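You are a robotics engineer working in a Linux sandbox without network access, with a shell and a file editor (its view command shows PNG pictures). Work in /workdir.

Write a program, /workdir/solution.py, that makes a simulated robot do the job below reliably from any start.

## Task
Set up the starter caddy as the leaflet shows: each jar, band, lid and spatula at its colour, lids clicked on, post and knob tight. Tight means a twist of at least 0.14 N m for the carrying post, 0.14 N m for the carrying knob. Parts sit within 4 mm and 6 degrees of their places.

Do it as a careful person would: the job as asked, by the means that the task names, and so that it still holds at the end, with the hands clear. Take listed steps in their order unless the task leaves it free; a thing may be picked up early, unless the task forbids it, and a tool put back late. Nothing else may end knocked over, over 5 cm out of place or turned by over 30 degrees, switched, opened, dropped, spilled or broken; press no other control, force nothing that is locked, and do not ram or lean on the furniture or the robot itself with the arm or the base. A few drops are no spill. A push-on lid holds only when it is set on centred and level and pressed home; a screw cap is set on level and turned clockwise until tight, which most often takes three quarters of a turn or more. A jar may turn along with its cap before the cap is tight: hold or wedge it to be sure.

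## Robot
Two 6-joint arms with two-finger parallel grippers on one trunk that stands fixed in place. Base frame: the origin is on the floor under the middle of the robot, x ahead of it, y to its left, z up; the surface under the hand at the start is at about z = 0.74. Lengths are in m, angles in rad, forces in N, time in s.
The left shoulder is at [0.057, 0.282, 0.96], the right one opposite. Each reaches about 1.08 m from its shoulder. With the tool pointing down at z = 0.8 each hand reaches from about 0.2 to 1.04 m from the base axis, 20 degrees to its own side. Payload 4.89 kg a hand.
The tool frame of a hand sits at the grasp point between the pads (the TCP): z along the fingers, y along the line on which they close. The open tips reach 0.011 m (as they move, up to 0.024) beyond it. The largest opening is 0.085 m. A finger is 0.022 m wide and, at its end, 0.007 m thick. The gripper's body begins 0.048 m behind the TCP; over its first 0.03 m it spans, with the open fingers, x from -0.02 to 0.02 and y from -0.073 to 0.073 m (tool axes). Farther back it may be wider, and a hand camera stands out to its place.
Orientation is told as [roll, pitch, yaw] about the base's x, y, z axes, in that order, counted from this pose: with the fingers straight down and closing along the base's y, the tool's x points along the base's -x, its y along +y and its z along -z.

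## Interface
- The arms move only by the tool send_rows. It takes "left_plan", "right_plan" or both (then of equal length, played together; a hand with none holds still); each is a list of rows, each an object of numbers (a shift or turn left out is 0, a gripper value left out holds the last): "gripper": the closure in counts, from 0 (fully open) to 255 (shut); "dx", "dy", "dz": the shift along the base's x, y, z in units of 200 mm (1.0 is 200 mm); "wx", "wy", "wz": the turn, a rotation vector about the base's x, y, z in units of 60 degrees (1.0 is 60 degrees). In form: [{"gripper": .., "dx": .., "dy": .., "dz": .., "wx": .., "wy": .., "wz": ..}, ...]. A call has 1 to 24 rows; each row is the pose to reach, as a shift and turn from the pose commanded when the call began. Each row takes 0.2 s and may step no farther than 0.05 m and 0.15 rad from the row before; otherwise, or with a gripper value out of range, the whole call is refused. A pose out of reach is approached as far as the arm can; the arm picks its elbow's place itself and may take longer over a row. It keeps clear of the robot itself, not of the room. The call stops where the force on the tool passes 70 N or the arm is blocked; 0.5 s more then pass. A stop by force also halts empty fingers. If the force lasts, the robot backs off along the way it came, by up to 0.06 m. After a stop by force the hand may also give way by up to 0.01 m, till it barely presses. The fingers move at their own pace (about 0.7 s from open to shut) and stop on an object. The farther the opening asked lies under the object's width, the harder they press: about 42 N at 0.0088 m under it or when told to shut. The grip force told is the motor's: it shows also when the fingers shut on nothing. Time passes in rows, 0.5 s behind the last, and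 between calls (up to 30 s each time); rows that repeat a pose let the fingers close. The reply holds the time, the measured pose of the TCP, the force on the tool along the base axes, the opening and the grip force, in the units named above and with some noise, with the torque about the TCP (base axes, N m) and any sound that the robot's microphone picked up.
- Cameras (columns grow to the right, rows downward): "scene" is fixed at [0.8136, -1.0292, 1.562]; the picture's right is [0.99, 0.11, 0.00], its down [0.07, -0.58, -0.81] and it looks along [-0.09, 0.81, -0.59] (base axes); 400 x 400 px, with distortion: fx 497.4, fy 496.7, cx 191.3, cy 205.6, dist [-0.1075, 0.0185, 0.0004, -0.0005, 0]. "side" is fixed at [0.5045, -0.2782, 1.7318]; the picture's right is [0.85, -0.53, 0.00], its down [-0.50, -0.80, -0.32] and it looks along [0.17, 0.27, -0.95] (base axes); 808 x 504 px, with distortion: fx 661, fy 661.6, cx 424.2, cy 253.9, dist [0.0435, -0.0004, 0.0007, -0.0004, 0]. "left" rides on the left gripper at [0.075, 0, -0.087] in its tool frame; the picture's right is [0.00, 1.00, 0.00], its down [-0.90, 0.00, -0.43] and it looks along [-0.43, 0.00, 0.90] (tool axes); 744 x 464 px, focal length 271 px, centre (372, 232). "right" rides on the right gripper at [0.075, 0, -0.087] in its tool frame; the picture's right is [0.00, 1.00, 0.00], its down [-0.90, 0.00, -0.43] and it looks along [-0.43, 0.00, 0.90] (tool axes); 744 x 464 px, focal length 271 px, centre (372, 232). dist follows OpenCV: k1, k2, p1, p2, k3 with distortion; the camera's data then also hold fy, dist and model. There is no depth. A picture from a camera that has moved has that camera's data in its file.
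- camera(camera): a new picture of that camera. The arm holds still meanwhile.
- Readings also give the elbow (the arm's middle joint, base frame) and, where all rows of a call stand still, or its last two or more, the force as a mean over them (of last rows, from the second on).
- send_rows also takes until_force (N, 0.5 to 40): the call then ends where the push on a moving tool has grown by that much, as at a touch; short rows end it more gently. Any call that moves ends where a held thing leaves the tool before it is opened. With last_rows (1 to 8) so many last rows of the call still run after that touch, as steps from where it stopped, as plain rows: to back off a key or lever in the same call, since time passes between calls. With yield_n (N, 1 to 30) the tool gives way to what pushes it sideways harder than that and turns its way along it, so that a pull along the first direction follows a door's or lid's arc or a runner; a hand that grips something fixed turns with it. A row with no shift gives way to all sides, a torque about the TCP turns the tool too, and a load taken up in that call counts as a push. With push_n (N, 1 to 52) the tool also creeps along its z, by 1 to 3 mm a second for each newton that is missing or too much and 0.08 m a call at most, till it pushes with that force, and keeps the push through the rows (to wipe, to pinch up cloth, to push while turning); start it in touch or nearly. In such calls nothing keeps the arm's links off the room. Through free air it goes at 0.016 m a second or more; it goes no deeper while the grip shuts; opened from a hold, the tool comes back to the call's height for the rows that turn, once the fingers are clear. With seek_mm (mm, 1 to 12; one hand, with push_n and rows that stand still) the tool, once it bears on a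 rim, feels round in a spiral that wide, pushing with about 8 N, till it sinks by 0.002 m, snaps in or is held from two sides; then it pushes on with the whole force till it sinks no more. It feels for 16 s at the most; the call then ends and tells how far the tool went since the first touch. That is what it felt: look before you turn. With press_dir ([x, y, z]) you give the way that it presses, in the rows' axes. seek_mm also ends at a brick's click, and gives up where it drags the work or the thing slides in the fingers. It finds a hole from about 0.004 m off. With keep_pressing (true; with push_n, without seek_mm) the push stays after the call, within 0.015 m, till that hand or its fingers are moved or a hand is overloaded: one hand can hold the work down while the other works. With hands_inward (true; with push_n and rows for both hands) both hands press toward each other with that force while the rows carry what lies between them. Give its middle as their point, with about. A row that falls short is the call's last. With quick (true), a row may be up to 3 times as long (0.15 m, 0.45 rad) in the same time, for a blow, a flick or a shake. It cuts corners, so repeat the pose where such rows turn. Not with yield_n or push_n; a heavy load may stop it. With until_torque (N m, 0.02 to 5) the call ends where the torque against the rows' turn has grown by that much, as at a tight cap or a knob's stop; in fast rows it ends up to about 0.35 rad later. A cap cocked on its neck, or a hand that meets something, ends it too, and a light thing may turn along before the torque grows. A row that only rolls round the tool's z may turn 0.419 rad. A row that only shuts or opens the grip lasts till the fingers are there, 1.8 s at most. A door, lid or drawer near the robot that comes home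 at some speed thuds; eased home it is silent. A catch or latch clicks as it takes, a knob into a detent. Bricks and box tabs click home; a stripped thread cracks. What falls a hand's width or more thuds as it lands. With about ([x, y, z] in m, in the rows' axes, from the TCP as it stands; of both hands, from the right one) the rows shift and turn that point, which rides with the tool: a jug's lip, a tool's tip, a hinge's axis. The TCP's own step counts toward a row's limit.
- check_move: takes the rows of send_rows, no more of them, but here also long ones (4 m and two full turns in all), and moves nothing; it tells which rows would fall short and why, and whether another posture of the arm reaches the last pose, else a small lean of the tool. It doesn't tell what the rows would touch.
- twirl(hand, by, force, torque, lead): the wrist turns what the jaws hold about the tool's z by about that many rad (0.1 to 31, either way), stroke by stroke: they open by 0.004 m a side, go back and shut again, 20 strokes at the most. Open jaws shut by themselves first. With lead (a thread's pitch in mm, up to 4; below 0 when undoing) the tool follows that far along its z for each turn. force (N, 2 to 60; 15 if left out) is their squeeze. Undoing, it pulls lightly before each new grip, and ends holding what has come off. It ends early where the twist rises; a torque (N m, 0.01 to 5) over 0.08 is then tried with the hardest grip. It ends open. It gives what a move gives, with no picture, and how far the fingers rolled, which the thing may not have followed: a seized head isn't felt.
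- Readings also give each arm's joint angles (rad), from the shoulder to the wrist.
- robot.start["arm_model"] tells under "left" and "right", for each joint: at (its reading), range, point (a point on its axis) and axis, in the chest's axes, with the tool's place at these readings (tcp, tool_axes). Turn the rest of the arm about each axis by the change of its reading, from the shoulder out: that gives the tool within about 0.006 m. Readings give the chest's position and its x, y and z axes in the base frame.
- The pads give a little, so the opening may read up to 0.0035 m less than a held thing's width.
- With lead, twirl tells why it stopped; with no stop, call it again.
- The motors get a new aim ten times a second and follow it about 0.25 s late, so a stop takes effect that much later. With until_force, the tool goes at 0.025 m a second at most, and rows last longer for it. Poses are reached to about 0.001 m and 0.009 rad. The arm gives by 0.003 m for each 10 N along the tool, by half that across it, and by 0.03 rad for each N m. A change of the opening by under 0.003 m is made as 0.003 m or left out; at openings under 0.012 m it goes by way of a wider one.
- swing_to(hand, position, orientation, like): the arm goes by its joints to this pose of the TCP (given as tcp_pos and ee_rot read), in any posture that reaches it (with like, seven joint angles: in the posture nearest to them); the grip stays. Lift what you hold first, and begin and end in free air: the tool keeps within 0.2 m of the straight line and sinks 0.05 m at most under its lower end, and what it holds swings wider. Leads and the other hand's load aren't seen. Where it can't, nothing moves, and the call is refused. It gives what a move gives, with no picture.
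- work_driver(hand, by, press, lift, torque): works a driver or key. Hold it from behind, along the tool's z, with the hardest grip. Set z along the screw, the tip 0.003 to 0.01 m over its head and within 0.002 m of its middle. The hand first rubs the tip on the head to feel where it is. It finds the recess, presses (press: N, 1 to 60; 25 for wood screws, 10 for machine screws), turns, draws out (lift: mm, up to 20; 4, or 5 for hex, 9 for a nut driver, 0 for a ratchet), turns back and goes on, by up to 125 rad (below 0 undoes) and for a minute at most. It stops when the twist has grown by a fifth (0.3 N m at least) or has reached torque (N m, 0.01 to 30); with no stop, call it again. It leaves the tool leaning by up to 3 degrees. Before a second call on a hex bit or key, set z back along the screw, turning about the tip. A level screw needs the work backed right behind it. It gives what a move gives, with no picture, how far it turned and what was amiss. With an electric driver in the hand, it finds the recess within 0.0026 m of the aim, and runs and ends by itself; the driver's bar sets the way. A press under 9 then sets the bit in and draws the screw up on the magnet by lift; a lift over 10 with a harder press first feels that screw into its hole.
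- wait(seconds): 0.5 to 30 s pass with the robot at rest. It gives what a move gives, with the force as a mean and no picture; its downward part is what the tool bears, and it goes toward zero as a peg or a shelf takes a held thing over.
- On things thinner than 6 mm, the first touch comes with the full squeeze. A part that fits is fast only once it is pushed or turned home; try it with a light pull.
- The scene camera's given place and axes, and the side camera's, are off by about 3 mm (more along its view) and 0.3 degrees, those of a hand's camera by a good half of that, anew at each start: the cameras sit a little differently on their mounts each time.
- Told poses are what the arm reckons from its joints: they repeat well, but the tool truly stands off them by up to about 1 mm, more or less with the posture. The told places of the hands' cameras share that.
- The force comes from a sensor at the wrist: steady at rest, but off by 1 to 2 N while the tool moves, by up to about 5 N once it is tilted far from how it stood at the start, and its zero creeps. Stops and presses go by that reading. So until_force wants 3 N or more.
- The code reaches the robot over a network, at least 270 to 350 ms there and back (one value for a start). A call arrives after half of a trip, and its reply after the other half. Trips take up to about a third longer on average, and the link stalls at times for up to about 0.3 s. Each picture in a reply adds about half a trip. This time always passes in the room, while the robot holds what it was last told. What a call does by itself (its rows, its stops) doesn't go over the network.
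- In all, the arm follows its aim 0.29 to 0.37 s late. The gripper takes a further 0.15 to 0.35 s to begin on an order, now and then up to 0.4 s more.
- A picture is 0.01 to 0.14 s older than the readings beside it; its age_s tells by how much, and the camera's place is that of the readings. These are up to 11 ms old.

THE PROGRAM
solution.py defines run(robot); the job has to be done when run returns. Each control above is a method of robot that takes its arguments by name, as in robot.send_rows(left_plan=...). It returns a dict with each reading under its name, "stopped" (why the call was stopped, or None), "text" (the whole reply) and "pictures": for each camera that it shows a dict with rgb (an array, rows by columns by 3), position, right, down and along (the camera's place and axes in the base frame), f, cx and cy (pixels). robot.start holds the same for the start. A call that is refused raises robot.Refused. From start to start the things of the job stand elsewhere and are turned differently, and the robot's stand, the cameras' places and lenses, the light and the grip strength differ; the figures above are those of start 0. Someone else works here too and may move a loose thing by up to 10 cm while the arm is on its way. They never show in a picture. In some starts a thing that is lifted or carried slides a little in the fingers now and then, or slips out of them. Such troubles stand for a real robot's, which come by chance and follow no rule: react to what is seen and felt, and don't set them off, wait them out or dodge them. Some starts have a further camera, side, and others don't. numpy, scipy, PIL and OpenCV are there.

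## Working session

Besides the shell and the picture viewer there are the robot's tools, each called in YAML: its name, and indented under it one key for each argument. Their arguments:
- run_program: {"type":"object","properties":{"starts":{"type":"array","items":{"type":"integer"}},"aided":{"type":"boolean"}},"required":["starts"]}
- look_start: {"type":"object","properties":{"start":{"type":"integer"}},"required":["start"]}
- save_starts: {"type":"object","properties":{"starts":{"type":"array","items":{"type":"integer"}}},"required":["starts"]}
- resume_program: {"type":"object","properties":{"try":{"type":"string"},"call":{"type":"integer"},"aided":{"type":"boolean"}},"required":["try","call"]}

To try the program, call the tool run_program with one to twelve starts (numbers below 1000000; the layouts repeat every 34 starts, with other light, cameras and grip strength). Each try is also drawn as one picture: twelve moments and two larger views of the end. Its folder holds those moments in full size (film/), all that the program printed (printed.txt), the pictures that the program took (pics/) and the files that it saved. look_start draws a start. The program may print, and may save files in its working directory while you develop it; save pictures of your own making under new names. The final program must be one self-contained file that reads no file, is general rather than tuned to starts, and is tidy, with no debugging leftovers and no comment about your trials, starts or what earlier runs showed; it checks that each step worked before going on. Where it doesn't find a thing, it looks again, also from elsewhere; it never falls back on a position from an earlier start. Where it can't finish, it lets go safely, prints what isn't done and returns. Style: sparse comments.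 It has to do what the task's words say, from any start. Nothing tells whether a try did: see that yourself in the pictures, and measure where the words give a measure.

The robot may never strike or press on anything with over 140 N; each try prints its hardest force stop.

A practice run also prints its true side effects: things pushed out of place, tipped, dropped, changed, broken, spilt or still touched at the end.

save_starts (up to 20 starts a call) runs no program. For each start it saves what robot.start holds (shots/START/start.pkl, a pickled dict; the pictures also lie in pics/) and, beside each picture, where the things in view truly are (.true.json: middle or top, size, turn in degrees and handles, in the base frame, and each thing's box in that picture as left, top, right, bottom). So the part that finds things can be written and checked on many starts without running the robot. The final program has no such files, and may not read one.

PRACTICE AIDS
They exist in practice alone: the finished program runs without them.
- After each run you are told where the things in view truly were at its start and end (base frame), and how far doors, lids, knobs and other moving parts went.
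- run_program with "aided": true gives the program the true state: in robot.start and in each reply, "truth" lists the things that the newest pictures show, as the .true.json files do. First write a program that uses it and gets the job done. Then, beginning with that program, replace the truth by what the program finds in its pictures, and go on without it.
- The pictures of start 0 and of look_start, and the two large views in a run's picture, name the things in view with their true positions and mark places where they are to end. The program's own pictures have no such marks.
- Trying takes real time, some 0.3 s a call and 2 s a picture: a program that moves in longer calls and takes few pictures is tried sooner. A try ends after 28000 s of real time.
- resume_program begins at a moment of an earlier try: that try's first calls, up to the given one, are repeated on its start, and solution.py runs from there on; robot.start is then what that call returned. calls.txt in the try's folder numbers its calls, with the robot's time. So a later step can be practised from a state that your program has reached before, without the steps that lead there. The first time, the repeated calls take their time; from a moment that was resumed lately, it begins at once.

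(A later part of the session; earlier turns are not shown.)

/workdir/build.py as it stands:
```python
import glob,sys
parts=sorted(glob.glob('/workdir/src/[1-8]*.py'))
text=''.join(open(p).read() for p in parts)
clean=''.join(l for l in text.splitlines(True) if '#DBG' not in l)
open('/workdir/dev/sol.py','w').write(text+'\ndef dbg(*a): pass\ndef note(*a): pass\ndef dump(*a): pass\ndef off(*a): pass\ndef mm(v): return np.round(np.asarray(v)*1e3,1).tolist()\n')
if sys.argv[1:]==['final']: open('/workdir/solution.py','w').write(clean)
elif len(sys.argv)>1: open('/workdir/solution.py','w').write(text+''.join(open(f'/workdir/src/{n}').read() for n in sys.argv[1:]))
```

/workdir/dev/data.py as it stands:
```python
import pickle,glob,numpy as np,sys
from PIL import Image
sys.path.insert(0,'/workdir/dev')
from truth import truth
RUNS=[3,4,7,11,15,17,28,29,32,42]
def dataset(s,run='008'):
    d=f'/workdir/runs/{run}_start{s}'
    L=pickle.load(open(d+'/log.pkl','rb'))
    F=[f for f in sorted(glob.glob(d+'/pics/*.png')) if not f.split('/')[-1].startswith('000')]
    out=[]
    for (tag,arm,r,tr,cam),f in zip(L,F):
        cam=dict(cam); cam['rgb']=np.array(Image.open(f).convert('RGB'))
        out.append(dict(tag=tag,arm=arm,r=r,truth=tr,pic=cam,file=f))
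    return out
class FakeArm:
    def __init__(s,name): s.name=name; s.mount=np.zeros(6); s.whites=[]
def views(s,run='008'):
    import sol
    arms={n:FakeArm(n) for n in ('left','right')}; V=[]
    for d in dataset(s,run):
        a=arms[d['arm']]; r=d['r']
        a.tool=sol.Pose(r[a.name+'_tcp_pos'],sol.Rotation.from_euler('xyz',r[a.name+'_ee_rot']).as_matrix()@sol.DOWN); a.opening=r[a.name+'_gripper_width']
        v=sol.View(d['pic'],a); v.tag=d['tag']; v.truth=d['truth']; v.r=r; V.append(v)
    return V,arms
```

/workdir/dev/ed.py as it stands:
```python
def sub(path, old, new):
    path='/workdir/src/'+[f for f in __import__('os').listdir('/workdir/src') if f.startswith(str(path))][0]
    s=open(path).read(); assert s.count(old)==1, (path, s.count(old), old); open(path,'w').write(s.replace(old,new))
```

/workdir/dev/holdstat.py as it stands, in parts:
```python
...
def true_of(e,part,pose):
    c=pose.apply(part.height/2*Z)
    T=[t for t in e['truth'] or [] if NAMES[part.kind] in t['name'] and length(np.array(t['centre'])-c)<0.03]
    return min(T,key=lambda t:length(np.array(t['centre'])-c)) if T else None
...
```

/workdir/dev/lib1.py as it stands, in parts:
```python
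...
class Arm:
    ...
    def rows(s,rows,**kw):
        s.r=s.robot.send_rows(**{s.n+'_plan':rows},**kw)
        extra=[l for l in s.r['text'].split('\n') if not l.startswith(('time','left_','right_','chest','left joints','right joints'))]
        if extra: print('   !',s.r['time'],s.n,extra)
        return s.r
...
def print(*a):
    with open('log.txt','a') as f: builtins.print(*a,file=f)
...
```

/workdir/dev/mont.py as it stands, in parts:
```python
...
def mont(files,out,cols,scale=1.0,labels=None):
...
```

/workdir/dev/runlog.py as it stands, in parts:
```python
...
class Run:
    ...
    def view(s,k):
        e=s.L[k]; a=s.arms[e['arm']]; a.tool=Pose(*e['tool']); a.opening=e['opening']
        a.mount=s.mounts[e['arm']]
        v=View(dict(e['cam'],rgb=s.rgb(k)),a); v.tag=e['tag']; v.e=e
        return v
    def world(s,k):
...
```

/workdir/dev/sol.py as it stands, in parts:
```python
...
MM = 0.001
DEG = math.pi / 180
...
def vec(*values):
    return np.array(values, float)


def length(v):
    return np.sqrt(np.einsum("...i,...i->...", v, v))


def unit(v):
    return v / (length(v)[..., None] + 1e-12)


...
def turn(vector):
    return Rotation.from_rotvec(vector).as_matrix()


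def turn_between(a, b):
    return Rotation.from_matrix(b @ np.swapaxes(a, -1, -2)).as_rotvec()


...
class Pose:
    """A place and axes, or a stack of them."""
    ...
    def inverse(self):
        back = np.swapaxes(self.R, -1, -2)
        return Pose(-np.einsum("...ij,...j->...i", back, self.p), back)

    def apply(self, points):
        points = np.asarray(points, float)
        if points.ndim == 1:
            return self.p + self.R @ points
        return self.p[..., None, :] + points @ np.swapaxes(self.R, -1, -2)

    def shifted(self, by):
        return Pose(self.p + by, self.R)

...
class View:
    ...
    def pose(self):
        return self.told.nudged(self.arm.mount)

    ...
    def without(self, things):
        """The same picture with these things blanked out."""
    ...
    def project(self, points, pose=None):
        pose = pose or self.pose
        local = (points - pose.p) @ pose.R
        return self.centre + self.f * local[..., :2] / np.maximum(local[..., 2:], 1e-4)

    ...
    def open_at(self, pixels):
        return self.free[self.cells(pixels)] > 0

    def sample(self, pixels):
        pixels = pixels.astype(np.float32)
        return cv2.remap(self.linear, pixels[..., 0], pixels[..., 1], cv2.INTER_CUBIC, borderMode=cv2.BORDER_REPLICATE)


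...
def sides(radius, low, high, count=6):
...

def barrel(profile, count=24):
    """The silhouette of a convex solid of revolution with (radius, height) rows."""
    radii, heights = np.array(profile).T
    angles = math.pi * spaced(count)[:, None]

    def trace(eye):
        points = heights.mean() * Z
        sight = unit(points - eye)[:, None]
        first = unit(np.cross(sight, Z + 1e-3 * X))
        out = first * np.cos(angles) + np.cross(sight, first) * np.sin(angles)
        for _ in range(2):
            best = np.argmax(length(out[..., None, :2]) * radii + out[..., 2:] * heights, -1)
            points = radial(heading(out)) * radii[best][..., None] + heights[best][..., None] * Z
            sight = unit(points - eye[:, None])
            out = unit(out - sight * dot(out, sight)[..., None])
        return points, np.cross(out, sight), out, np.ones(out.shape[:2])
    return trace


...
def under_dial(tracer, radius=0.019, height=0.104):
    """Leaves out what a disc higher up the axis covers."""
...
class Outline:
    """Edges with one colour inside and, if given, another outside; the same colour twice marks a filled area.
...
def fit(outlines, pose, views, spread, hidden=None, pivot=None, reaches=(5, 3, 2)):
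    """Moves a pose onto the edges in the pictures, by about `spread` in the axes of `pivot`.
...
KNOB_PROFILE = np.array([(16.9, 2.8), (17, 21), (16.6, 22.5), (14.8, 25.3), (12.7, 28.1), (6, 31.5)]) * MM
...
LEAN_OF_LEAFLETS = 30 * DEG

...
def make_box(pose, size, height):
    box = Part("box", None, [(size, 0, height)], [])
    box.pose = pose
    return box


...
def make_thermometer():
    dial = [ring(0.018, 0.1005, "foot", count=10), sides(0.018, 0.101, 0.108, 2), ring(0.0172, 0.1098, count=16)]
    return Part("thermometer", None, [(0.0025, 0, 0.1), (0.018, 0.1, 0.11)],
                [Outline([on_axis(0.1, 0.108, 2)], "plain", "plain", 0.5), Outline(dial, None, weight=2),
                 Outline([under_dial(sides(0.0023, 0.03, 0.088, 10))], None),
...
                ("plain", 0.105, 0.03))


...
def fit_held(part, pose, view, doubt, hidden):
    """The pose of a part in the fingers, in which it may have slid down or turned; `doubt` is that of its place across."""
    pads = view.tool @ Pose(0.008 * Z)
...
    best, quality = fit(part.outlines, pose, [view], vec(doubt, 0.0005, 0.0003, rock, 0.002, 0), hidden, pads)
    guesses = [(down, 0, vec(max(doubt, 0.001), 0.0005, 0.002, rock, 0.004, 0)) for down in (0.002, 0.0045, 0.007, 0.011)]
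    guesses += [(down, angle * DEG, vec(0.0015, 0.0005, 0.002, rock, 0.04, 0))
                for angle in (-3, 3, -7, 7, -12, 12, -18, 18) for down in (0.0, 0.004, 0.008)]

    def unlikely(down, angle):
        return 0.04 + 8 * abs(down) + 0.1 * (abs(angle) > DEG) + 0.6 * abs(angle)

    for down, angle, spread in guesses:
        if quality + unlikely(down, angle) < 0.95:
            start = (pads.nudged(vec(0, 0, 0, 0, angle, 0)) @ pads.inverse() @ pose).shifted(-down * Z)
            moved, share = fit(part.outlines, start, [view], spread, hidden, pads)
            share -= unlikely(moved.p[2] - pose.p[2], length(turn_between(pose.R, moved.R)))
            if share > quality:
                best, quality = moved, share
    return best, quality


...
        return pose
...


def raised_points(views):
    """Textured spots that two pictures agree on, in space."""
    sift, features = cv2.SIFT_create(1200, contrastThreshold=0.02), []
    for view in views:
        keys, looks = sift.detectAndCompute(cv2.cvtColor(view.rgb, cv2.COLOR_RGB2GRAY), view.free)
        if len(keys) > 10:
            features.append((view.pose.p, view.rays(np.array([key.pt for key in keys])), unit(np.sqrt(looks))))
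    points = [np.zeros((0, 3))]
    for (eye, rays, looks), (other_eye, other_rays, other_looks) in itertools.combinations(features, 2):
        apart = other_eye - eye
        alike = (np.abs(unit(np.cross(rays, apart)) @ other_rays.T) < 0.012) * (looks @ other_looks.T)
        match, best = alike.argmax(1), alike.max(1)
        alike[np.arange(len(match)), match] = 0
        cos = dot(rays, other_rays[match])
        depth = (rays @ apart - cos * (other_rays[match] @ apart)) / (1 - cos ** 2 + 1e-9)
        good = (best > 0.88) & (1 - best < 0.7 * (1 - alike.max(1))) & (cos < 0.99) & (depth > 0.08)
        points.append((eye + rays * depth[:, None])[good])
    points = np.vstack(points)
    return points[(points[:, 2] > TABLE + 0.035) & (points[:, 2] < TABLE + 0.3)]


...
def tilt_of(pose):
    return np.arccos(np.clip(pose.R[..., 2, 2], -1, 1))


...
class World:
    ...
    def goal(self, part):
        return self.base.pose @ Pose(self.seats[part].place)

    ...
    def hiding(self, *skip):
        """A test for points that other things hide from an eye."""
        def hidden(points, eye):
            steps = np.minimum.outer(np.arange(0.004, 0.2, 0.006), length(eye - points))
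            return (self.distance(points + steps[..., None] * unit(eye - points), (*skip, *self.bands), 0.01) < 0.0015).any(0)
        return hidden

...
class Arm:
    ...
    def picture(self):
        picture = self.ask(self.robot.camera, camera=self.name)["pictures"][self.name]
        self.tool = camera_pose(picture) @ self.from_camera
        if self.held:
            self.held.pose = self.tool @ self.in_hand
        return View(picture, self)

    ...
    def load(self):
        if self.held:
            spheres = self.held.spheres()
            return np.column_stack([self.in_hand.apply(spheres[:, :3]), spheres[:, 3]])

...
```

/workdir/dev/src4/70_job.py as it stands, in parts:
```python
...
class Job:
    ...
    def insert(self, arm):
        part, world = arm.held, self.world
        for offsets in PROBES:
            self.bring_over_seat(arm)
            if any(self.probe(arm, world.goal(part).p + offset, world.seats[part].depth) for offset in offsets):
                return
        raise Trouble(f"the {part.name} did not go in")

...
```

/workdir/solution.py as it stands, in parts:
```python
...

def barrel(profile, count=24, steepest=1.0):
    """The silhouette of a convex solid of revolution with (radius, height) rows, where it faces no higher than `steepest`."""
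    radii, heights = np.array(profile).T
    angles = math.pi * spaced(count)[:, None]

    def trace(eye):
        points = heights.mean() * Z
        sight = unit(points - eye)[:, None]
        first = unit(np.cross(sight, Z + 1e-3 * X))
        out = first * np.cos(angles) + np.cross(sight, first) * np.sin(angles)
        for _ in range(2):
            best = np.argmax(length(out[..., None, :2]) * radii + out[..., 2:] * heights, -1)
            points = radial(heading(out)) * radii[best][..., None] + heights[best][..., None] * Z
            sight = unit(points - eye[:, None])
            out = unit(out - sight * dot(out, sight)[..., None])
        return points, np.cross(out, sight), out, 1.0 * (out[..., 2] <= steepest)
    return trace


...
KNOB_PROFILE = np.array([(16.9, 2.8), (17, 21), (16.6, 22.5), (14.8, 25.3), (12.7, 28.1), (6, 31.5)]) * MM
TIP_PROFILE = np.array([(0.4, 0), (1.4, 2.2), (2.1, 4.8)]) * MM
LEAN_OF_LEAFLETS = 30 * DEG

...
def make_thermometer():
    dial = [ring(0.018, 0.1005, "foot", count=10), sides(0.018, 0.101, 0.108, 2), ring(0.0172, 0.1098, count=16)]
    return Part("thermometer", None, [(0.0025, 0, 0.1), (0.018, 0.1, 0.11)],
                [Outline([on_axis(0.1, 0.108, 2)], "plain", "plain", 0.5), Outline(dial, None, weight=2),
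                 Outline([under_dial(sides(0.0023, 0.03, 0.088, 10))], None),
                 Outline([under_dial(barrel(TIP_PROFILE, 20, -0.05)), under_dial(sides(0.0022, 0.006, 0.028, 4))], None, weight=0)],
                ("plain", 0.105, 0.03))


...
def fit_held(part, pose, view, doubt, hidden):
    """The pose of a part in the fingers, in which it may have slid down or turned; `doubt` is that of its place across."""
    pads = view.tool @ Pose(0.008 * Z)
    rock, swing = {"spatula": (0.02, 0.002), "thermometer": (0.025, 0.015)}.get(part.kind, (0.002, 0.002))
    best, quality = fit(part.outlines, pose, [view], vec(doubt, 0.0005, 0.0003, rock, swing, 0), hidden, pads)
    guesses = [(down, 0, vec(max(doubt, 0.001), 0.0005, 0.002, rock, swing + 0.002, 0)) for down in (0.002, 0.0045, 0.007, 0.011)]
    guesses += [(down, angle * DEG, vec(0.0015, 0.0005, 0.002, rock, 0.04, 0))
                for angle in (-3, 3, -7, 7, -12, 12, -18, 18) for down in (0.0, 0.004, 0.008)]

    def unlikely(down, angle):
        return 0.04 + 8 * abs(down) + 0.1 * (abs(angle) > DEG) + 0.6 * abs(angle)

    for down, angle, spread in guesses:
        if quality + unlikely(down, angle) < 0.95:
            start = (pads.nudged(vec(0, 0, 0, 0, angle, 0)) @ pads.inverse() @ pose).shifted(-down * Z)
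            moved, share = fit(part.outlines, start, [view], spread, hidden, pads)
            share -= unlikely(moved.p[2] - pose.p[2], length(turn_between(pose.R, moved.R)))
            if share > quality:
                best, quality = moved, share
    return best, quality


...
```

resume_program:
  try: "015_start35"
  call: 601
  aided: true

```text
start 35: the program ran to its end; ended at 2222 s after 244 calls; force stops 0; side effects: none; picture: runs/018_start35/film.png
truly, at the start (base frame, m): caddy base middle [0.703, 0.097, 0.76], turned -44.0 degrees; rye starter jar middle [0.515, 0.067, 0.779], turned 153.0 degrees; level band middle [0.789, -0.068, 0.746], turned -26.0 degrees; jar spatula middle [0.876, -0.114, 0.812], turned -45.0 degrees; wheat starter jar middle [0.769, 0.297, 0.779], turned 81.0 degrees; level band middle [0.603, -0.053, 0.746], turned -166.0 degrees; jar spatula middle [0.965, -0.025, 0.812], turned -45.0 degrees; spelt starter jar middle [0.514, 0.219, 0.779], turned 40.0 degrees; level band middle [0.943, 0.069, 0.746], turned -39.0 degrees; jar spatula middle [0.817, -0.173, 0.812], turned -45.0 degrees; barley starter jar middle [0.627, 0.292, 0.779], turned 84.0 degrees; level band middle [0.868, 0.005, 0.746], turned -40.0 degrees; jar spatula middle [0.906, -0.084, 0.812], turned -45.0 degrees; long thermometer middle [0.764, -0.209, 0.75], turned -126.0 degrees; marker pen middle [0.846, -0.144, 0.81], turned -45.0 degrees; jar lid middle [0.645, 0.475, 0.748], turned -34.0 degrees
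truly, at the end (base frame, m): caddy base middle [0.703, 0.097, 0.76], turned -44.0 degrees; rye starter jar middle [0.696, 0.162, 0.789], turned 163.0 degrees; level band middle [0.696, 0.163, 0.796], turned 43.0 degrees; jar spatula middle [0.659, 0.199, 0.812], turned -45.0 degrees; wheat starter jar middle [0.768, 0.093, 0.789], turned 30.0 degrees; level band middle [0.768, 0.093, 0.796], turned -96.0 degrees; jar spatula middle [0.807, 0.056, 0.812], turned -45.0 degrees; spelt starter jar middle [0.639, 0.101, 0.789], turned 40.0 degrees; level band middle [0.638, 0.101, 0.796], turned -39.0 degrees; jar spatula middle [0.601, 0.139, 0.812], turned -45.0 degrees; barley starter jar middle [0.711, 0.032, 0.789], turned 44.0 degrees; level band middle [0.711, 0.031, 0.796], turned -150.0 degrees; jar spatula middle [0.749, -0.004, 0.812], turned -45.0 degrees; long thermometer middle [0.657, 0.054, 0.801], turned -153.0 degrees; marker pen middle [0.746, 0.141, 0.81], turned -25.0 degrees; jar lid middle [0.696, 0.162, 0.823], turned -84.0 degrees
```

```bash
cd /workdir; grep -v "cand\|^found\|gripped\|  base" runs/018_start35/log.txt | cut -c1-200
```

```text
RESULT q 0.76 tilt 5.5 dir 39 foot [-0.6, -0.6] mid [3.6, 2.8] dial [7.3, 5.8] true ([4.3, 2.3], 6)
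CASE [0.7, 0.7] [1.7, 1.7] 0 closing 169 foot [0.8, 0.3, -0.2] dial [1.5, 1.5] [-1.0, -0.1, 0.3] ([0.7, 0.2], 1)
   then [([4.3, 2.3], 6), ([4.3, 2.3], 6), ([4.3, 2.3], 6), ([4.3, 2.3], 6)]
RESULT q 0.84 tilt 5.5 dir 37 foot [-0.5, -0.6] mid [3.7, 2.6] dial [7.5, 5.5] true ([4.2, 1.7], 6)
CASE [-0.9, 0.6] [7.4, 1.9] 0 closing 167 foot [-2.3, 1.1, -0.3] dial [6.3, 2.5] [-0.8, 0.7, 0.5] ([2.8, 0.3], 4)
   then [([3.5, 1.0], 5), ([3.5, 1.0], 5), ([3.5, 1.0], 5), ([3.5, 1.0], 5)]
RESULT q 0.84 tilt 4.9 dir 17 foot [-1.0, 0.4] mid [3.6, 1.7] dial [7.7, 3.0] true ([3.5, 1.5], 5)
CASE [0.7, 0.7] [1.7, 1.7] 1 closing 167 foot [1.1, 0.6, -0.2] dial [1.6, 1.8] [-1.5, 0.3, 3.1] ([1.4, 0.9], 1)
   then [([-2.8, 0.9], 4), ([-2.8, 0.9], 4), ([-2.8, 0.9], 4), ([-2.8, 0.9], 4)]
RESULT q 0.84 tilt 4.7 dir 162 foot [1.0, 0.3] mid [-3.3, 1.7] dial [-7.3, 3.0] true ([-2.9, 0.6], 5)
CASE [0.9, 0.0] [-7.4, 0.0] 0 closing 162 foot [1.2, -0.6, 0.3] dial [-7.3, -0.8] [-0.3, 0.3, 0.8] ([-3.7, -1.5], 5)
   then [([-3.7, -1.5], 5), ([-3.7, -1.5], 5), ([-3.7, -1.5], 5), ([-3.7, -1.5], 5)]
RESULT q 0.78 tilt 5.0 dir -178 foot [1.5, -0.3] mid [-3.3, -0.5] dial [-7.7, -0.7] true ([-3.5, -1.5], 5)
CASE [0.9, -0.6] [-7.4, -1.9] 1 closing 132 foot [0.7, -0.8, 0.2] dial [-7.7, -1.8] [-0.8, -0.1, 2.5] ([-3.5, -1.5], 5)
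   then [([-3.5, -1.5], 5), ([-3.5, -1.5], 5), ([-3.5, -1.5], 5), ([-3.5, -1.5], 5)]
RESULT q 0.8 tilt 4.5 dir -179 foot [0.9, -0.2] mid [-3.4, -0.3] dial [-7.3, -0.3] true ([-3.6, -1.3], 5)
CASE [-0.6, 0.9] [-1.9, -7.4] 0 closing 131 foot [-0.2, 0.5, -0.2] dial [-1.6, -7.2] [-0.1, 1.8, 1.4] ([-0.1, -3.5], 4)
   then [([-0.8, -4.2], 6), ([-0.8, -4.2], 6), ([-0.8, -4.2], 6), ([-0.8, -4.2], 6)]
RESULT q 0.78 tilt 5.1 dir -105 foot [-0.0, 0.8] mid [-1.3, -3.9] dial [-2.4, -8.2] true ([-0.9, -4.5], 6)
CASE [-0.0, -0.0] [-0.0, -0.0] 0 closing 165 foot [0.0, 0.4, -0.3] dial [-0.3, 0.3] [-0.2, 0.2, -0.2] ([0.6, -0.3], 1)
   then [([-3.0, -5.2], 7), ([-3.0, -5.2], 7), ([-3.0, -5.2], 7), ([-3.0, -5.2], 7)]
RESULT q 0.82 tilt 6.7 dir -132 foot [0.9, 0.8] mid [-3.4, -4.0] dial [-7.3, -8.3] true ([-2.9, -5.1], 7)
CASE [-0.0, 0.9] [-0.0, -7.4] 1 closing 158 foot [0.0, 1.1, 0.2] dial [0.3, -7.2] [-1.0, 0.6, 3.0] ([0.7, -4.4], 5)
   then [([-0.0, -5.1], 6), ([-0.0, -5.1], 6), ([-0.0, -5.1], 6), ([-0.0, -5.1], 6)]
RESULT q 0.78 tilt 5.1 dir -94 foot [-0.0, 0.7] mid [-0.3, -4.1] dial [-0.6, -8.5] true ([-0.1, -5.3], 6)
CASE [0.9, -0.3] [-7.4, -3.0] 0 closing 166 foot [0.9, 0.3, 0.2] dial [-6.9, -2.3] [-1.6, 1.4, 1.1] ([-2.9, -2.4], 5)
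   then [([-2.9, -2.4], 5), ([-2.9, -2.4], 5), ([-2.9, -2.4], 5), ([-2.9, -2.4], 5)]
RESULT q 0.75 tilt 4.8 dir -167 foot [1.1, -0.2] mid [-3.3, -1.3] dial [-7.4, -2.2] true ([-3.0, -2.0], 5)
cpu 24
```

```bash
cd /workdir
python - <<'E'
import sys; sys.path.insert(0,'dev')
from ed import sub
sub(25,'''def barrel(profile, count=24, steepest=1.0):
    """The silhouette of a convex solid of revolution with (radius, height) rows, where it faces no higher than `steepest`."""''','''def barrel(profile, count=24):
    """The silhouette of a convex solid of revolution with (radius, height) rows."""''')
sub(25,'''1.0 * (out[..., 2] <= steepest)''','''np.ones(out.shape[:2])''')
sub(30,'''TIP_PROFILE = np.array([(0.4, 0), (1.4, 2.2), (2.1, 4.8)]) * MM
''','''DIAL = 0.105 * Z
''')
sub(30,'''Outline([under_dial(barrel(TIP_PROFILE, 20, -0.05)), under_dial(sides(0.0022, 0.006, 0.028, 4))], None, weight=0)],''','''Outline([under_dial(sides(0.0022, 0.008, 0.028, 4))], None, weight=0)],''')
sub(35,'''    rock, swing = {"spatula": (0.02, 0.002), "thermometer": (0.025, 0.015)}.get(part.kind, (0.002, 0.002))
    best, quality = fit(part.outlines, pose, [view], vec(doubt, 0.0005, 0.0003, rock, swing, 0), hidden, pads)
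    guesses = [(down, 0, vec(max(doubt, 0.001), 0.0005, 0.002, rock, swing + 0.002, 0)) for down in (0.002, 0.0045, 0.007, 0.011)]
''','''    rock = 0.022 if part.kind in ("spatula", "thermometer") else 0.002
    best, quality = fit(part.outlines, pose, [view], vec(doubt, 0.0005, 0.0003, rock, 0.002, 0), hidden, pads)
    guesses = [(down, 0, vec(max(doubt, 0.001), 0.0005, 0.002, rock, 0.004, 0)) for down in (0.002, 0.0045, 0.007, 0.011)]
''')
sub(35,'''def raised_points(views):''','''def swung_to_tip(pose, view):
    """Swings a held thermometer about its dial till its tip lies where the stem ends in the picture."""
    tip, dial = view.project(pose.apply(np.array([0 * DIAL, DIAL])))
    along, scale = unit(tip - dial), view.f / length(pose.p - view.pose.p)
    steps = np.arange(max(-35, 45 - length(tip - dial)), 35, 0.5)
    if len(steps) < 90:
        return pose
    across = np.outer(vec(-1, 0, 1, -2.2, 2.2) * MM * scale + (0, 0, 0, -2.5, 2.5), along[::-1] * (1, -1))
    pixels = tip + across[:, None] + np.outer(steps, along)
    colour = np.log(np.maximum(view.sample(pixels), 1e-3))
    colour -= 0.6 * colour.mean(-1, keepdims=True)
    distinct = length(colour[:3, None] - colour[3:]).min(1).max(0) + 0.01
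    stem = np.clip(2 * np.log(distinct / np.sqrt(np.percentile(distinct, (20, 75)).prod())), -1, 1)
    stem[~view.open_at(pixels[1])] = -0.3
    angles, pivot = np.arange(-20, 20, 0.1), Pose(pose.apply(DIAL), view.tool.R)
    poses = pivot @ Pose(np.zeros(3), turn(np.outer(angles * DEG, Y))) @ pivot.inverse() @ pose
    covered = np.interp((view.project(poses.p) - tip) @ along, steps + 0.25, np.cumsum(stem) / 2)
    return poses[np.argmax(covered - np.log1p((angles / 0.7) ** 2))]


def raised_points(views):''')
E
python build.py; cat > dev/thhold.py <<'E'
import sys;sys.path.insert(0,'/workdir/dev')
from runlog import *
from holdstat import true_of
import sol
ims=[]
for d in [d for p in sys.argv[1:] for d in sorted(glob.glob('/workdir/runs/'+p))]:
    L=pickle.load(open(d+'/log.pkl','rb')); ks=[k for k,e in enumerate(L) if e.get('held')=='thermometer' and e['tag']]
    if not ks: continue
    r=Run(d.split('/')[-1])
    for k in ks:
        v=r.view(k); e=r.L[k]; W=r.world(k); th=W.thermometer; first=e['tag'].startswith('lifted')
        if first: ih=Pose(*e['in_hand'])
        p0=v.tool@ih; th.pose=p0
        p1,q=fit_held(th,p0,v,0.002 if first else 0.0003,W.hiding(th))
        p=p1 if first else swung_to_tip(p1,v.without([make_box(W.goal(th).shifted(0.022*Z),(0.001,0.001),0)]))
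        ih=v.tool.inverse()@p
        t=true_of(e,th,p); er=lambda p: np.round((np.array(t['centre'])-p.apply(0.055*Z))@v.tool.R*1e3,1) if t else None
        print(d[-11:],k,e['tag'][:6],'q',round(q,2),'lean',round(math.degrees(math.acos(-ih.R[2,2]))),'err before',er(p0),'after',er(p),'turn',np.round(turn_between(p0.R,p1.R)@v.tool.R/DEG,1)[:2],'swing',np.round(turn_between(p1.R,p.R)@v.tool.R/DEG,1)[1],'tilt',round(tilt_of(p)/DEG,1),t and t['tilt'])
        if not first:
            c=v.project(p.apply(0.004*Z)); s=5
            M=np.array([[s,0,60-s*c[0]],[0,s,110-s*c[1]]])
            im=Image.fromarray(cv2.warpAffine(v.rgb,M,(120,200),flags=cv2.INTER_CUBIC)); dr=ImageDraw.Draw(im)
            for pp,col in ((p1,(255,0,0)),(p,(0,255,255))):
                u=M@[*v.project(pp.p),1]; dr.line([u[0]-25,u[1],u[0]-15,u[1]],fill=col);dr.line([u[0]+25,u[1],u[0]+15,u[1]],fill=col)
            dr.text((2,14),f'{d[-11:-8]} {k}',fill=(255,0,255)); ims.append(im)
mont(ims[:50],'/tmp/a.png',10)
E
rm -f /tmp/a.png; python dev/thhold.py '013*' '015*' '017*'
```

```text
013_start35 102 lifted q 0.55 lean 39 err before [-1.2 -1.1 -0.5] after [-0.5 -1.5 -0.5] turn [-0.2 -0. ] swing 0.0 tilt 80.6 81
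013_start35 103 over t q 0.71 lean 45 err before [-0.2 -1.2 -0.8] after [ 4.9 -2.   2.4] turn [-0.4 -5.9] swing 0.0 tilt 6.1 1
013_start35 104 over t q 0.81 lean 45 err before [ 4.4 -2.3  1.8] after [ 5.8 -2.3 -0.8] turn [-0.  0.] swing 0.0 tilt 10.2 4
013_start35 105 over t q 0.88 lean 45 err before [ 6.2 -1.3 -0.7] after [ 6.2 -1.4 -0.7] turn [-0.  0.] swing 0.0 tilt 9.7 4
013_start35 106 over t q 0.87 lean 45 err before [ 6.2 -2.1 -1. ] after [ 6.2 -2.1 -1. ] turn [-0.  0.] swing 0.0 tilt 10.1 4
013_start35 107 over t q 0.87 lean 45 err before [ 5.8 -1.9 -0.1] after [ 5.8 -1.9 -0.1] turn [-0.  0.] swing 0.0 tilt 10.2 5
013_start35 108 over t q 0.83 lean 45 err before [ 5.8 -2.  -1.1] after [ 5.8 -2.1 -1.1] turn [-0.  0.] swing 0.0 tilt 10.2 5
013_start38 100 lifted q 0.61 lean 53 err before [ 3.9 -0.4  1.1] after [ 1.7 -0.5  1. ] turn [ 0.1 -0. ] swing 0.0 tilt 80.6 81
013_start38 101 over t q 0.67 lean 52 err before [0.7 0.4 0.2] after [ 0.9  1.7 -0.4] turn [ 1. -0.] swing -0.7 tilt 1.1 0
013_start38 102 over t q 0.71 lean 49 err before [ 0.6  1.7 -0.3] after [ 2.3  1.8 -2. ] turn [-0.1 -0. ] swing -2.7 tilt 3.5 0
013_start56 104 lifted q 0.7 lean 46 err before [ 1.4  1.  -1.9] after [ 1.5  0.5 -2.1] turn [-0.2  0. ] swing 0.0 tilt 80.4 81
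013_start56 105 over t q 0.72 lean 46 err before [ 1.1 -1.4 -1.4] after [ 4.3 -1.  -5.1] turn [0.3 0. ] swing 0.0 tilt 0.0 0
013_start58 101 lifted q 0.85 lean 46 err before [ 2.8 -1.   0.9] after [ 0.7 -0.4  0.9] turn [-0.3  0. ] swing 0.0 tilt 80.3 81
013_start58 102 over t q 0.76 lean 46 err before [-0.5  0.4  1.2] after [-1.2  0.4  1.9] turn [-0.1 -0.1] swing -0.1 tilt 0.5 1
015_start35 121 lifted q 0.55 lean 37 err before [0.7 3.5 0.1] after [ 1.   2.5 -0.8] turn [-0.8 -0.4] swing 0.0 tilt 80.6 81
015_start35 122 over t q 0.85 lean 38 err before [ 1.5  2.9 -1.5] after [ 1.3  1.7 -1.2] turn [-1.3 -0. ] swing 0.3 tilt 1.9 2
017_start35 4 lifted q 0.75 lean 0 err before [-0.4 -1.7  0.7] after [-0.7 -0.7  0.7] turn [ 0. -0.] swing 0.0 tilt 6.4 6
017_start35 5 over t q 0.79 lean 1 err before [-0.1  0.2  0.3] after [0.6 0.2 0.3] turn [-0.3 -0. ] swing -0.8 tilt 1.8 2
017_start35 6 over t q 0.81 lean 1 err before [ 0.1 -0.4  0.3] after [ 0.  -0.3  0.3] turn [0.1 0. ] swing 0.1 tilt 2.2 2
017_start35 7 over t q 0.82 lean 0 err before [ 0.6 -0.5 -0.3] after [ 0.3 -0.4 -0.3] turn [ 0.1 -0. ] swing 0.3 tilt 2.6 3
017_start35 8 over t q 0.82 lean 0 err before [0.2 0.5 0.3] after [0.2 0.5 0.3] turn [-0. -0.] swing 0.0 tilt 3.5 4
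017_start35 9 over t q 0.87 lean 0 err before [-0.1 -0.3  0.3] after [ 0.  -0.4  0.4] turn [-0.1 -0. ] swing -0.2 tilt 4.6 5
017_start35 10 over t q 0.87 lean 1 err before [0.6 0.3 0.2] after [0.7 0.4 0.2] turn [ 0.1 -0. ] swing -0.1 tilt 5.4 5
017_start35 11 over t q 0.81 lean 1 err before [0.5 0.2 0.2] after [0.6 0.2 0.2] turn [-0. -0.] swing -0.1 tilt 0.1 0
017_start35 12 over t q 0.81 lean 1 err before [ 0.1 -0.1  0.4] after [ 0.1 -0.1  0.5] turn [-0. -0.] swing 0.1 tilt 0.5 1
017_start35 13 over t q 0.81 lean 0 err before [ 0.9 -0.5  0.6] after [ 0.8 -0.5  0.6] turn [ 0. -0.] swing 0.1 tilt 0.4 0
017_start35 19 lifted q 0.76 lean 0 err before [ 0.4 -1.3  0. ] after [ 0.1 -0.4  0. ] turn [-0.  0.] swing 0.0 tilt 5.6 7
017_start35 20 over t q 0.78 lean 1 err before [-0.2 -0.1 -0.1] after [-0.2 -0.1 -0.1] turn [-0.4 -0. ] swing -0.1 tilt 1.1 2
017_start35 21 over t q 0.8 lean 1 err before [-0.3 -0.1 -0. ] after [-0.2 -0.1 -0. ] turn [-0.1 -0. ] swing -0.2 tilt 2.1 3
017_start35 22 over t q 0.84 lean 1 err before [ 0.1 -0.  -0.4] after [ 0.1  0.  -0.3] turn [ 0. -0.] swing 0.0 tilt 2.4 3
017_start35 23 over t q 0.81 lean 1 err before [ 0.1 -0.1  0.5] after [ 0.2 -0.1  0.5] turn [ 0. -0.] swing -0.1 tilt 3.4 4
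017_start35 24 over t q 0.82 lean 1 err before [ 0.4  0.7 -0.1] after [ 0.6  0.5 -0.1] turn [-0.1  0. ] swing -0.2 tilt 4.6 5
017_start35 25 over t q 0.89 lean 1 err before [ 1.  -0.4 -0. ] after [ 1.  -0.3 -0. ] turn [ 0. -0.] swing 0.0 tilt 0.6 1
017_start35 26 over t q 0.88 lean 1 err before [ 0.6 -0.2 -0.4] after [ 0.8 -0.1 -0.4] turn [ 0.1 -0. ] swing -0.2 tilt 0.4 1
017_start35 32 lifted q 0.79 lean 0 err before [-0.7 -1.5  0.2] after [ 0.  -0.6  0.2] turn [0.2 0. ] swing 0.0 tilt 6.1 7
017_start35 33 over t q 0.83 lean 0 err before [-0.9 -0.6  0.5] after [-0.7 -0.5  0.5] turn [-0.3 -0. ] swing -0.2 tilt 0.9 0
017_start35 41 lifted q 0.62 lean 0 err before [-2.8 -0.9 -0.2] after [-3.1 -0.6 -0.2] turn [-0.4 -0. ] swing 0.0 tilt 6.5 7
017_start35 42 over t q 0.74 lean 4 err before [-2.7 -0.   0.6] after [ 0.5 -0.   0.8] turn [-0.3 -0. ] swing -3.7 tilt 3.4 4
017_start35 43 over t q 0.84 lean 4 err before [ 0.3 -0.8  0.3] after [ 0.5 -0.8  0.4] turn [-0.1 -0. ] swing -0.2 tilt 3.7 3
017_start35 44 over t q 0.85 lean 4 err before [ 0.  -0.9  0.1] after [ 0.2 -0.8  0.1] turn [0. 0.] swing -0.2 tilt 4.4 4
017_start35 45 over t q 0.84 lean 4 err before [ 0.8 -0.1  0. ] after [ 1.  -0.1 -0. ] turn [0. 0.] swing -0.2 tilt 5.1 4
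017_start35 46 over t q 0.87 lean 4 err before [ 0.9 -0.6  0. ] after [ 0.6 -0.5 -0. ] turn [0.1 0. ] swing 0.3 tilt 5.6 5
017_start35 47 over t q 0.88 lean 4 err before [ 0.6 -0.9  0.1] after [ 0.2 -0.9  0. ] turn [-0.  0.] swing 0.4 tilt 5.7 6
017_start35 48 over t q 0.83 lean 4 err before [ 0.1 -0.8  0.2] after [ 0.1 -0.9  0.2] turn [ 0. -0.] swing 0.0 tilt 6.2 6
017_start35 49 over t q 0.81 lean 4 err before [ 0.6 -0.8  0.2] after [ 0.6 -0.8  0.2] turn [-0. -0.] swing 0.0 tilt 6.7 7
017_start35 50 over t q 0.78 lean 4 err before [ 0.6 -0.3  0. ] after [ 0.6 -0.3  0.1] turn [-0.1  0. ] swing 0.0 tilt 1.5 2
017_start35 56 lifted q 0.77 lean 0 err before [ 0.1 -0.8 -0.5] after [-0.2  0.1 -0.5] turn [ 0.3 -0. ] swing 0.0 tilt 4.7 6
017_start35 57 over t q 0.8 lean 1 err before [-0.1  0.2  0.3] after [0.3 0.3 0.2] turn [-0.2 -0. ] swing -0.4 tilt 1.3 2
017_start35 58 over t q 0.84 lean 1 err before [ 0.6  0.5 -0. ] after [ 0.7  0.6 -0.1] turn [-0.1  0. ] swing -0.1 tilt 0.9 1
017_start35 59 over t q 0.85 lean 1 err before [ 0.1 -0.1 -0.7] after [ 0.2 -0.1 -0.7] turn [-0.  0.] swing -0.1 tilt 1.6 2
017_start35 60 over t q 0.88 lean 1 err before [0.5 0.1 0.1] after [ 0.6  0.  -0. ] turn [-0.  0.] swing -0.1 tilt 1.7 2
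017_start35 66 lifted q 0.77 lean 1 err before [ 0.2 -2.8  0.1] after [-0.1 -0.9  0.1] turn [1.1 0. ] swing 0.0 tilt 6.5 7
017_start35 67 over t q 0.82 lean 5 err before [-0.7 -0.4  0.2] after [ 3.5 -0.4  0.5] turn [-0.3 -0. ] swing -4.7 tilt 4.2 0
```

View /tmp/a.png

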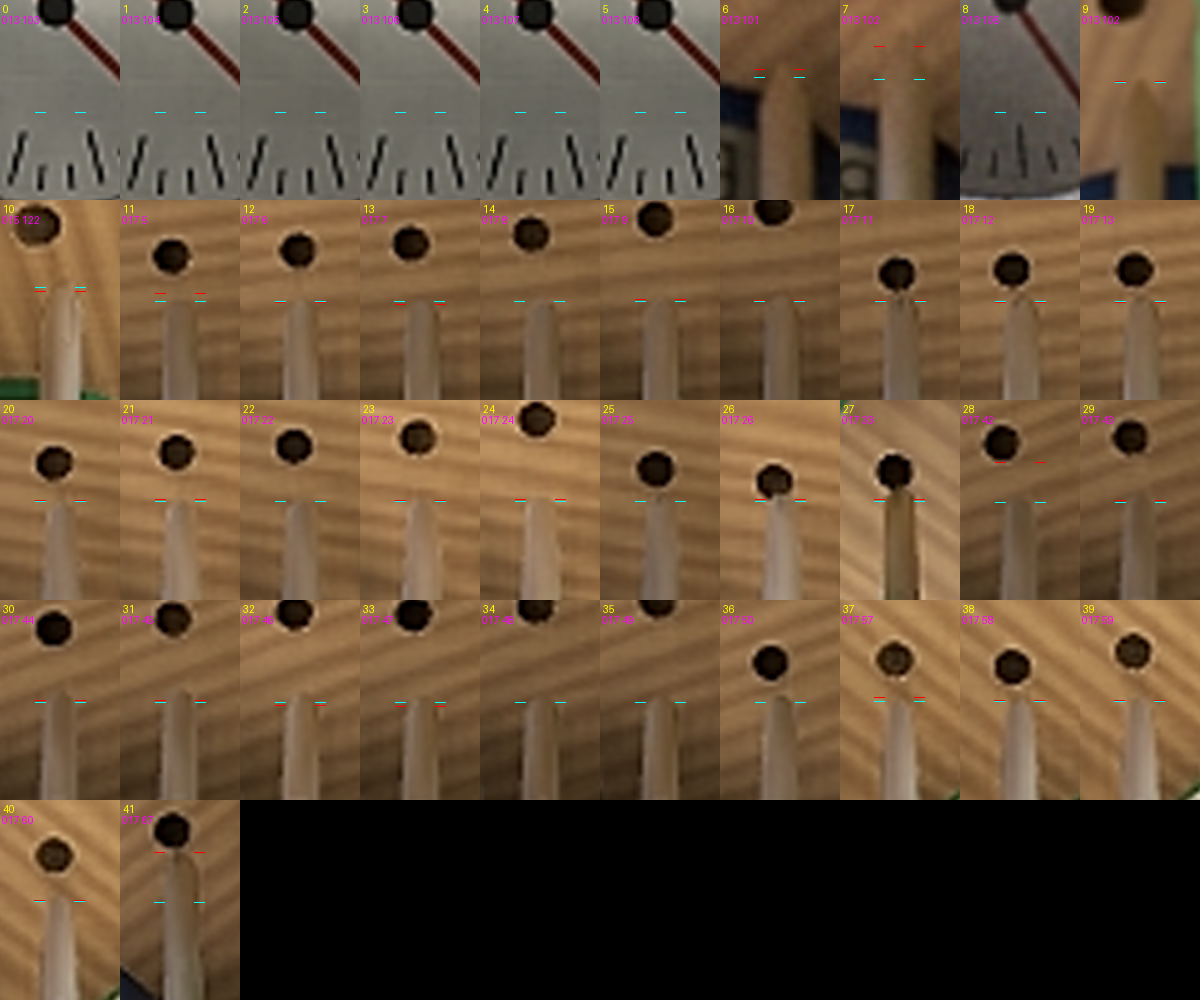

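```bash
cd /workdir; python - <<'E'
import sys; sys.path.insert(0,'dev')
from ed import sub
sub(35,'''    across = np.outer(vec(-1, 0, 1, -2.2, 2.2) * MM * scale + (0, 0, 0, -2.5, 2.5), along[::-1] * (1, -1))
    pixels = tip + across[:, None] + np.outer(steps, along)
    colour = np.log(np.maximum(view.sample(pixels), 1e-3))
    colour -= 0.6 * colour.mean(-1, keepdims=True)
    distinct = length(colour[:3, None] - colour[3:]).min(1).max(0) + 0.01
    stem = np.clip(2 * np.log(distinct / np.sqrt(np.percentile(distinct, (20, 75)).prod())), -1, 1)
    stem[~view.open_at(pixels[1])] = -0.3
''','''    across = np.append(np.linspace(-1.6, 1.6, 5) * MM * scale, vec(-1, 1) * (2.2 * MM * scale + 2))
    pixels = tip + np.outer(across, along[::-1] * (1, -1))[:, None] + np.outer(steps, along)
    colour = np.log(np.maximum(view.sample(pixels), 1e-3))
    colour -= 0.5 * colour.mean(-1, keepdims=True)
    sides_of_stem = np.concatenate([colour[5:], colour[5:].mean(0, keepdims=True)])
    distinct = length(colour[:5, None] - sides_of_stem).min(1).max(0) + 0.01
    stem = np.clip(2 * np.log(distinct / (2 * np.percentile(distinct, 20))), -0.6, 1)
    stem[~view.open_at(pixels[2])] = -0.3
''')
E
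python build.py; rm -f /tmp/a.png; python dev/thhold.py '013*' '015*' '017*' '016*'| grep -v "lifted\|013_start35" | awk '{print $1,$2,$(NF-4),$(NF-3),$(NF-2),$(NF-1),$NF}' | paste - - -
```

```text
013_start38 101 swing -0.1 tilt 0.8 0	013_start38 102 swing -2.7 tilt 2.9 0	013_start56 105 swing 0.0 tilt 0.0 0
013_start58 102 swing -0.1 tilt 0.5 1	015_start35 122 swing -0.3 tilt 2.1 2	017_start35 5 swing -0.1 tilt 1.2 2
017_start35 6 swing -0.1 tilt 1.7 2	017_start35 7 swing 0.2 tilt 2.2 3	017_start35 8 swing 0.3 tilt 2.8 4
017_start35 9 swing -0.3 tilt 4.0 5	017_start35 10 swing 0.0 tilt 4.7 5	017_start35 11 swing -0.2 tilt 0.5 0
017_start35 12 swing -0.2 tilt 0.2 1	017_start35 13 swing 0.4 tilt 0.3 0	017_start35 20 swing 0.1 tilt 0.9 2
017_start35 21 swing 0.0 tilt 1.7 3	017_start35 22 swing 0.0 tilt 2.0 3	017_start35 23 swing 0.2 tilt 2.7 4
017_start35 24 swing -0.2 tilt 3.9 5	017_start35 25 swing -0.2 tilt 0.2 1	017_start35 26 swing -0.2 tilt 0.8 1
017_start35 33 swing -0.2 tilt 0.9 0	017_start35 42 swing -3.3 tilt 3.1 4	017_start35 43 swing 0.1 tilt 3.0 3
017_start35 44 swing 0.0 tilt 3.5 4	017_start35 45 swing 0.1 tilt 3.9 4	017_start35 46 swing 0.3 tilt 4.4 5
017_start35 47 swing 0.0 tilt 4.9 6	017_start35 48 swing -0.3 tilt 5.7 6	017_start35 49 swing -0.1 tilt 6.3 7
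017_start35 50 swing 0.2 tilt 0.9 2	017_start35 57 swing -0.4 tilt 1.3 2	017_start35 58 swing -0.2 tilt 1.0 1
017_start35 59 swing -0.2 tilt 1.8 2	017_start35 60 swing -0.2 tilt 2.0 2	017_start35 67 swing -0.2 tilt 0.3 0
016_start35 3 swing -0.2 tilt 0.4 0	016_start35 7 swing 0.7 tilt 1.1 2	016_start35 8 swing -0.2 tilt 1.4 3
016_start35 9 swing -0.2 tilt 1.6 4	016_start35 10 swing -16.0 tilt 14.1 12	016_start35 11 swing 0.0 tilt 18.4 8
```

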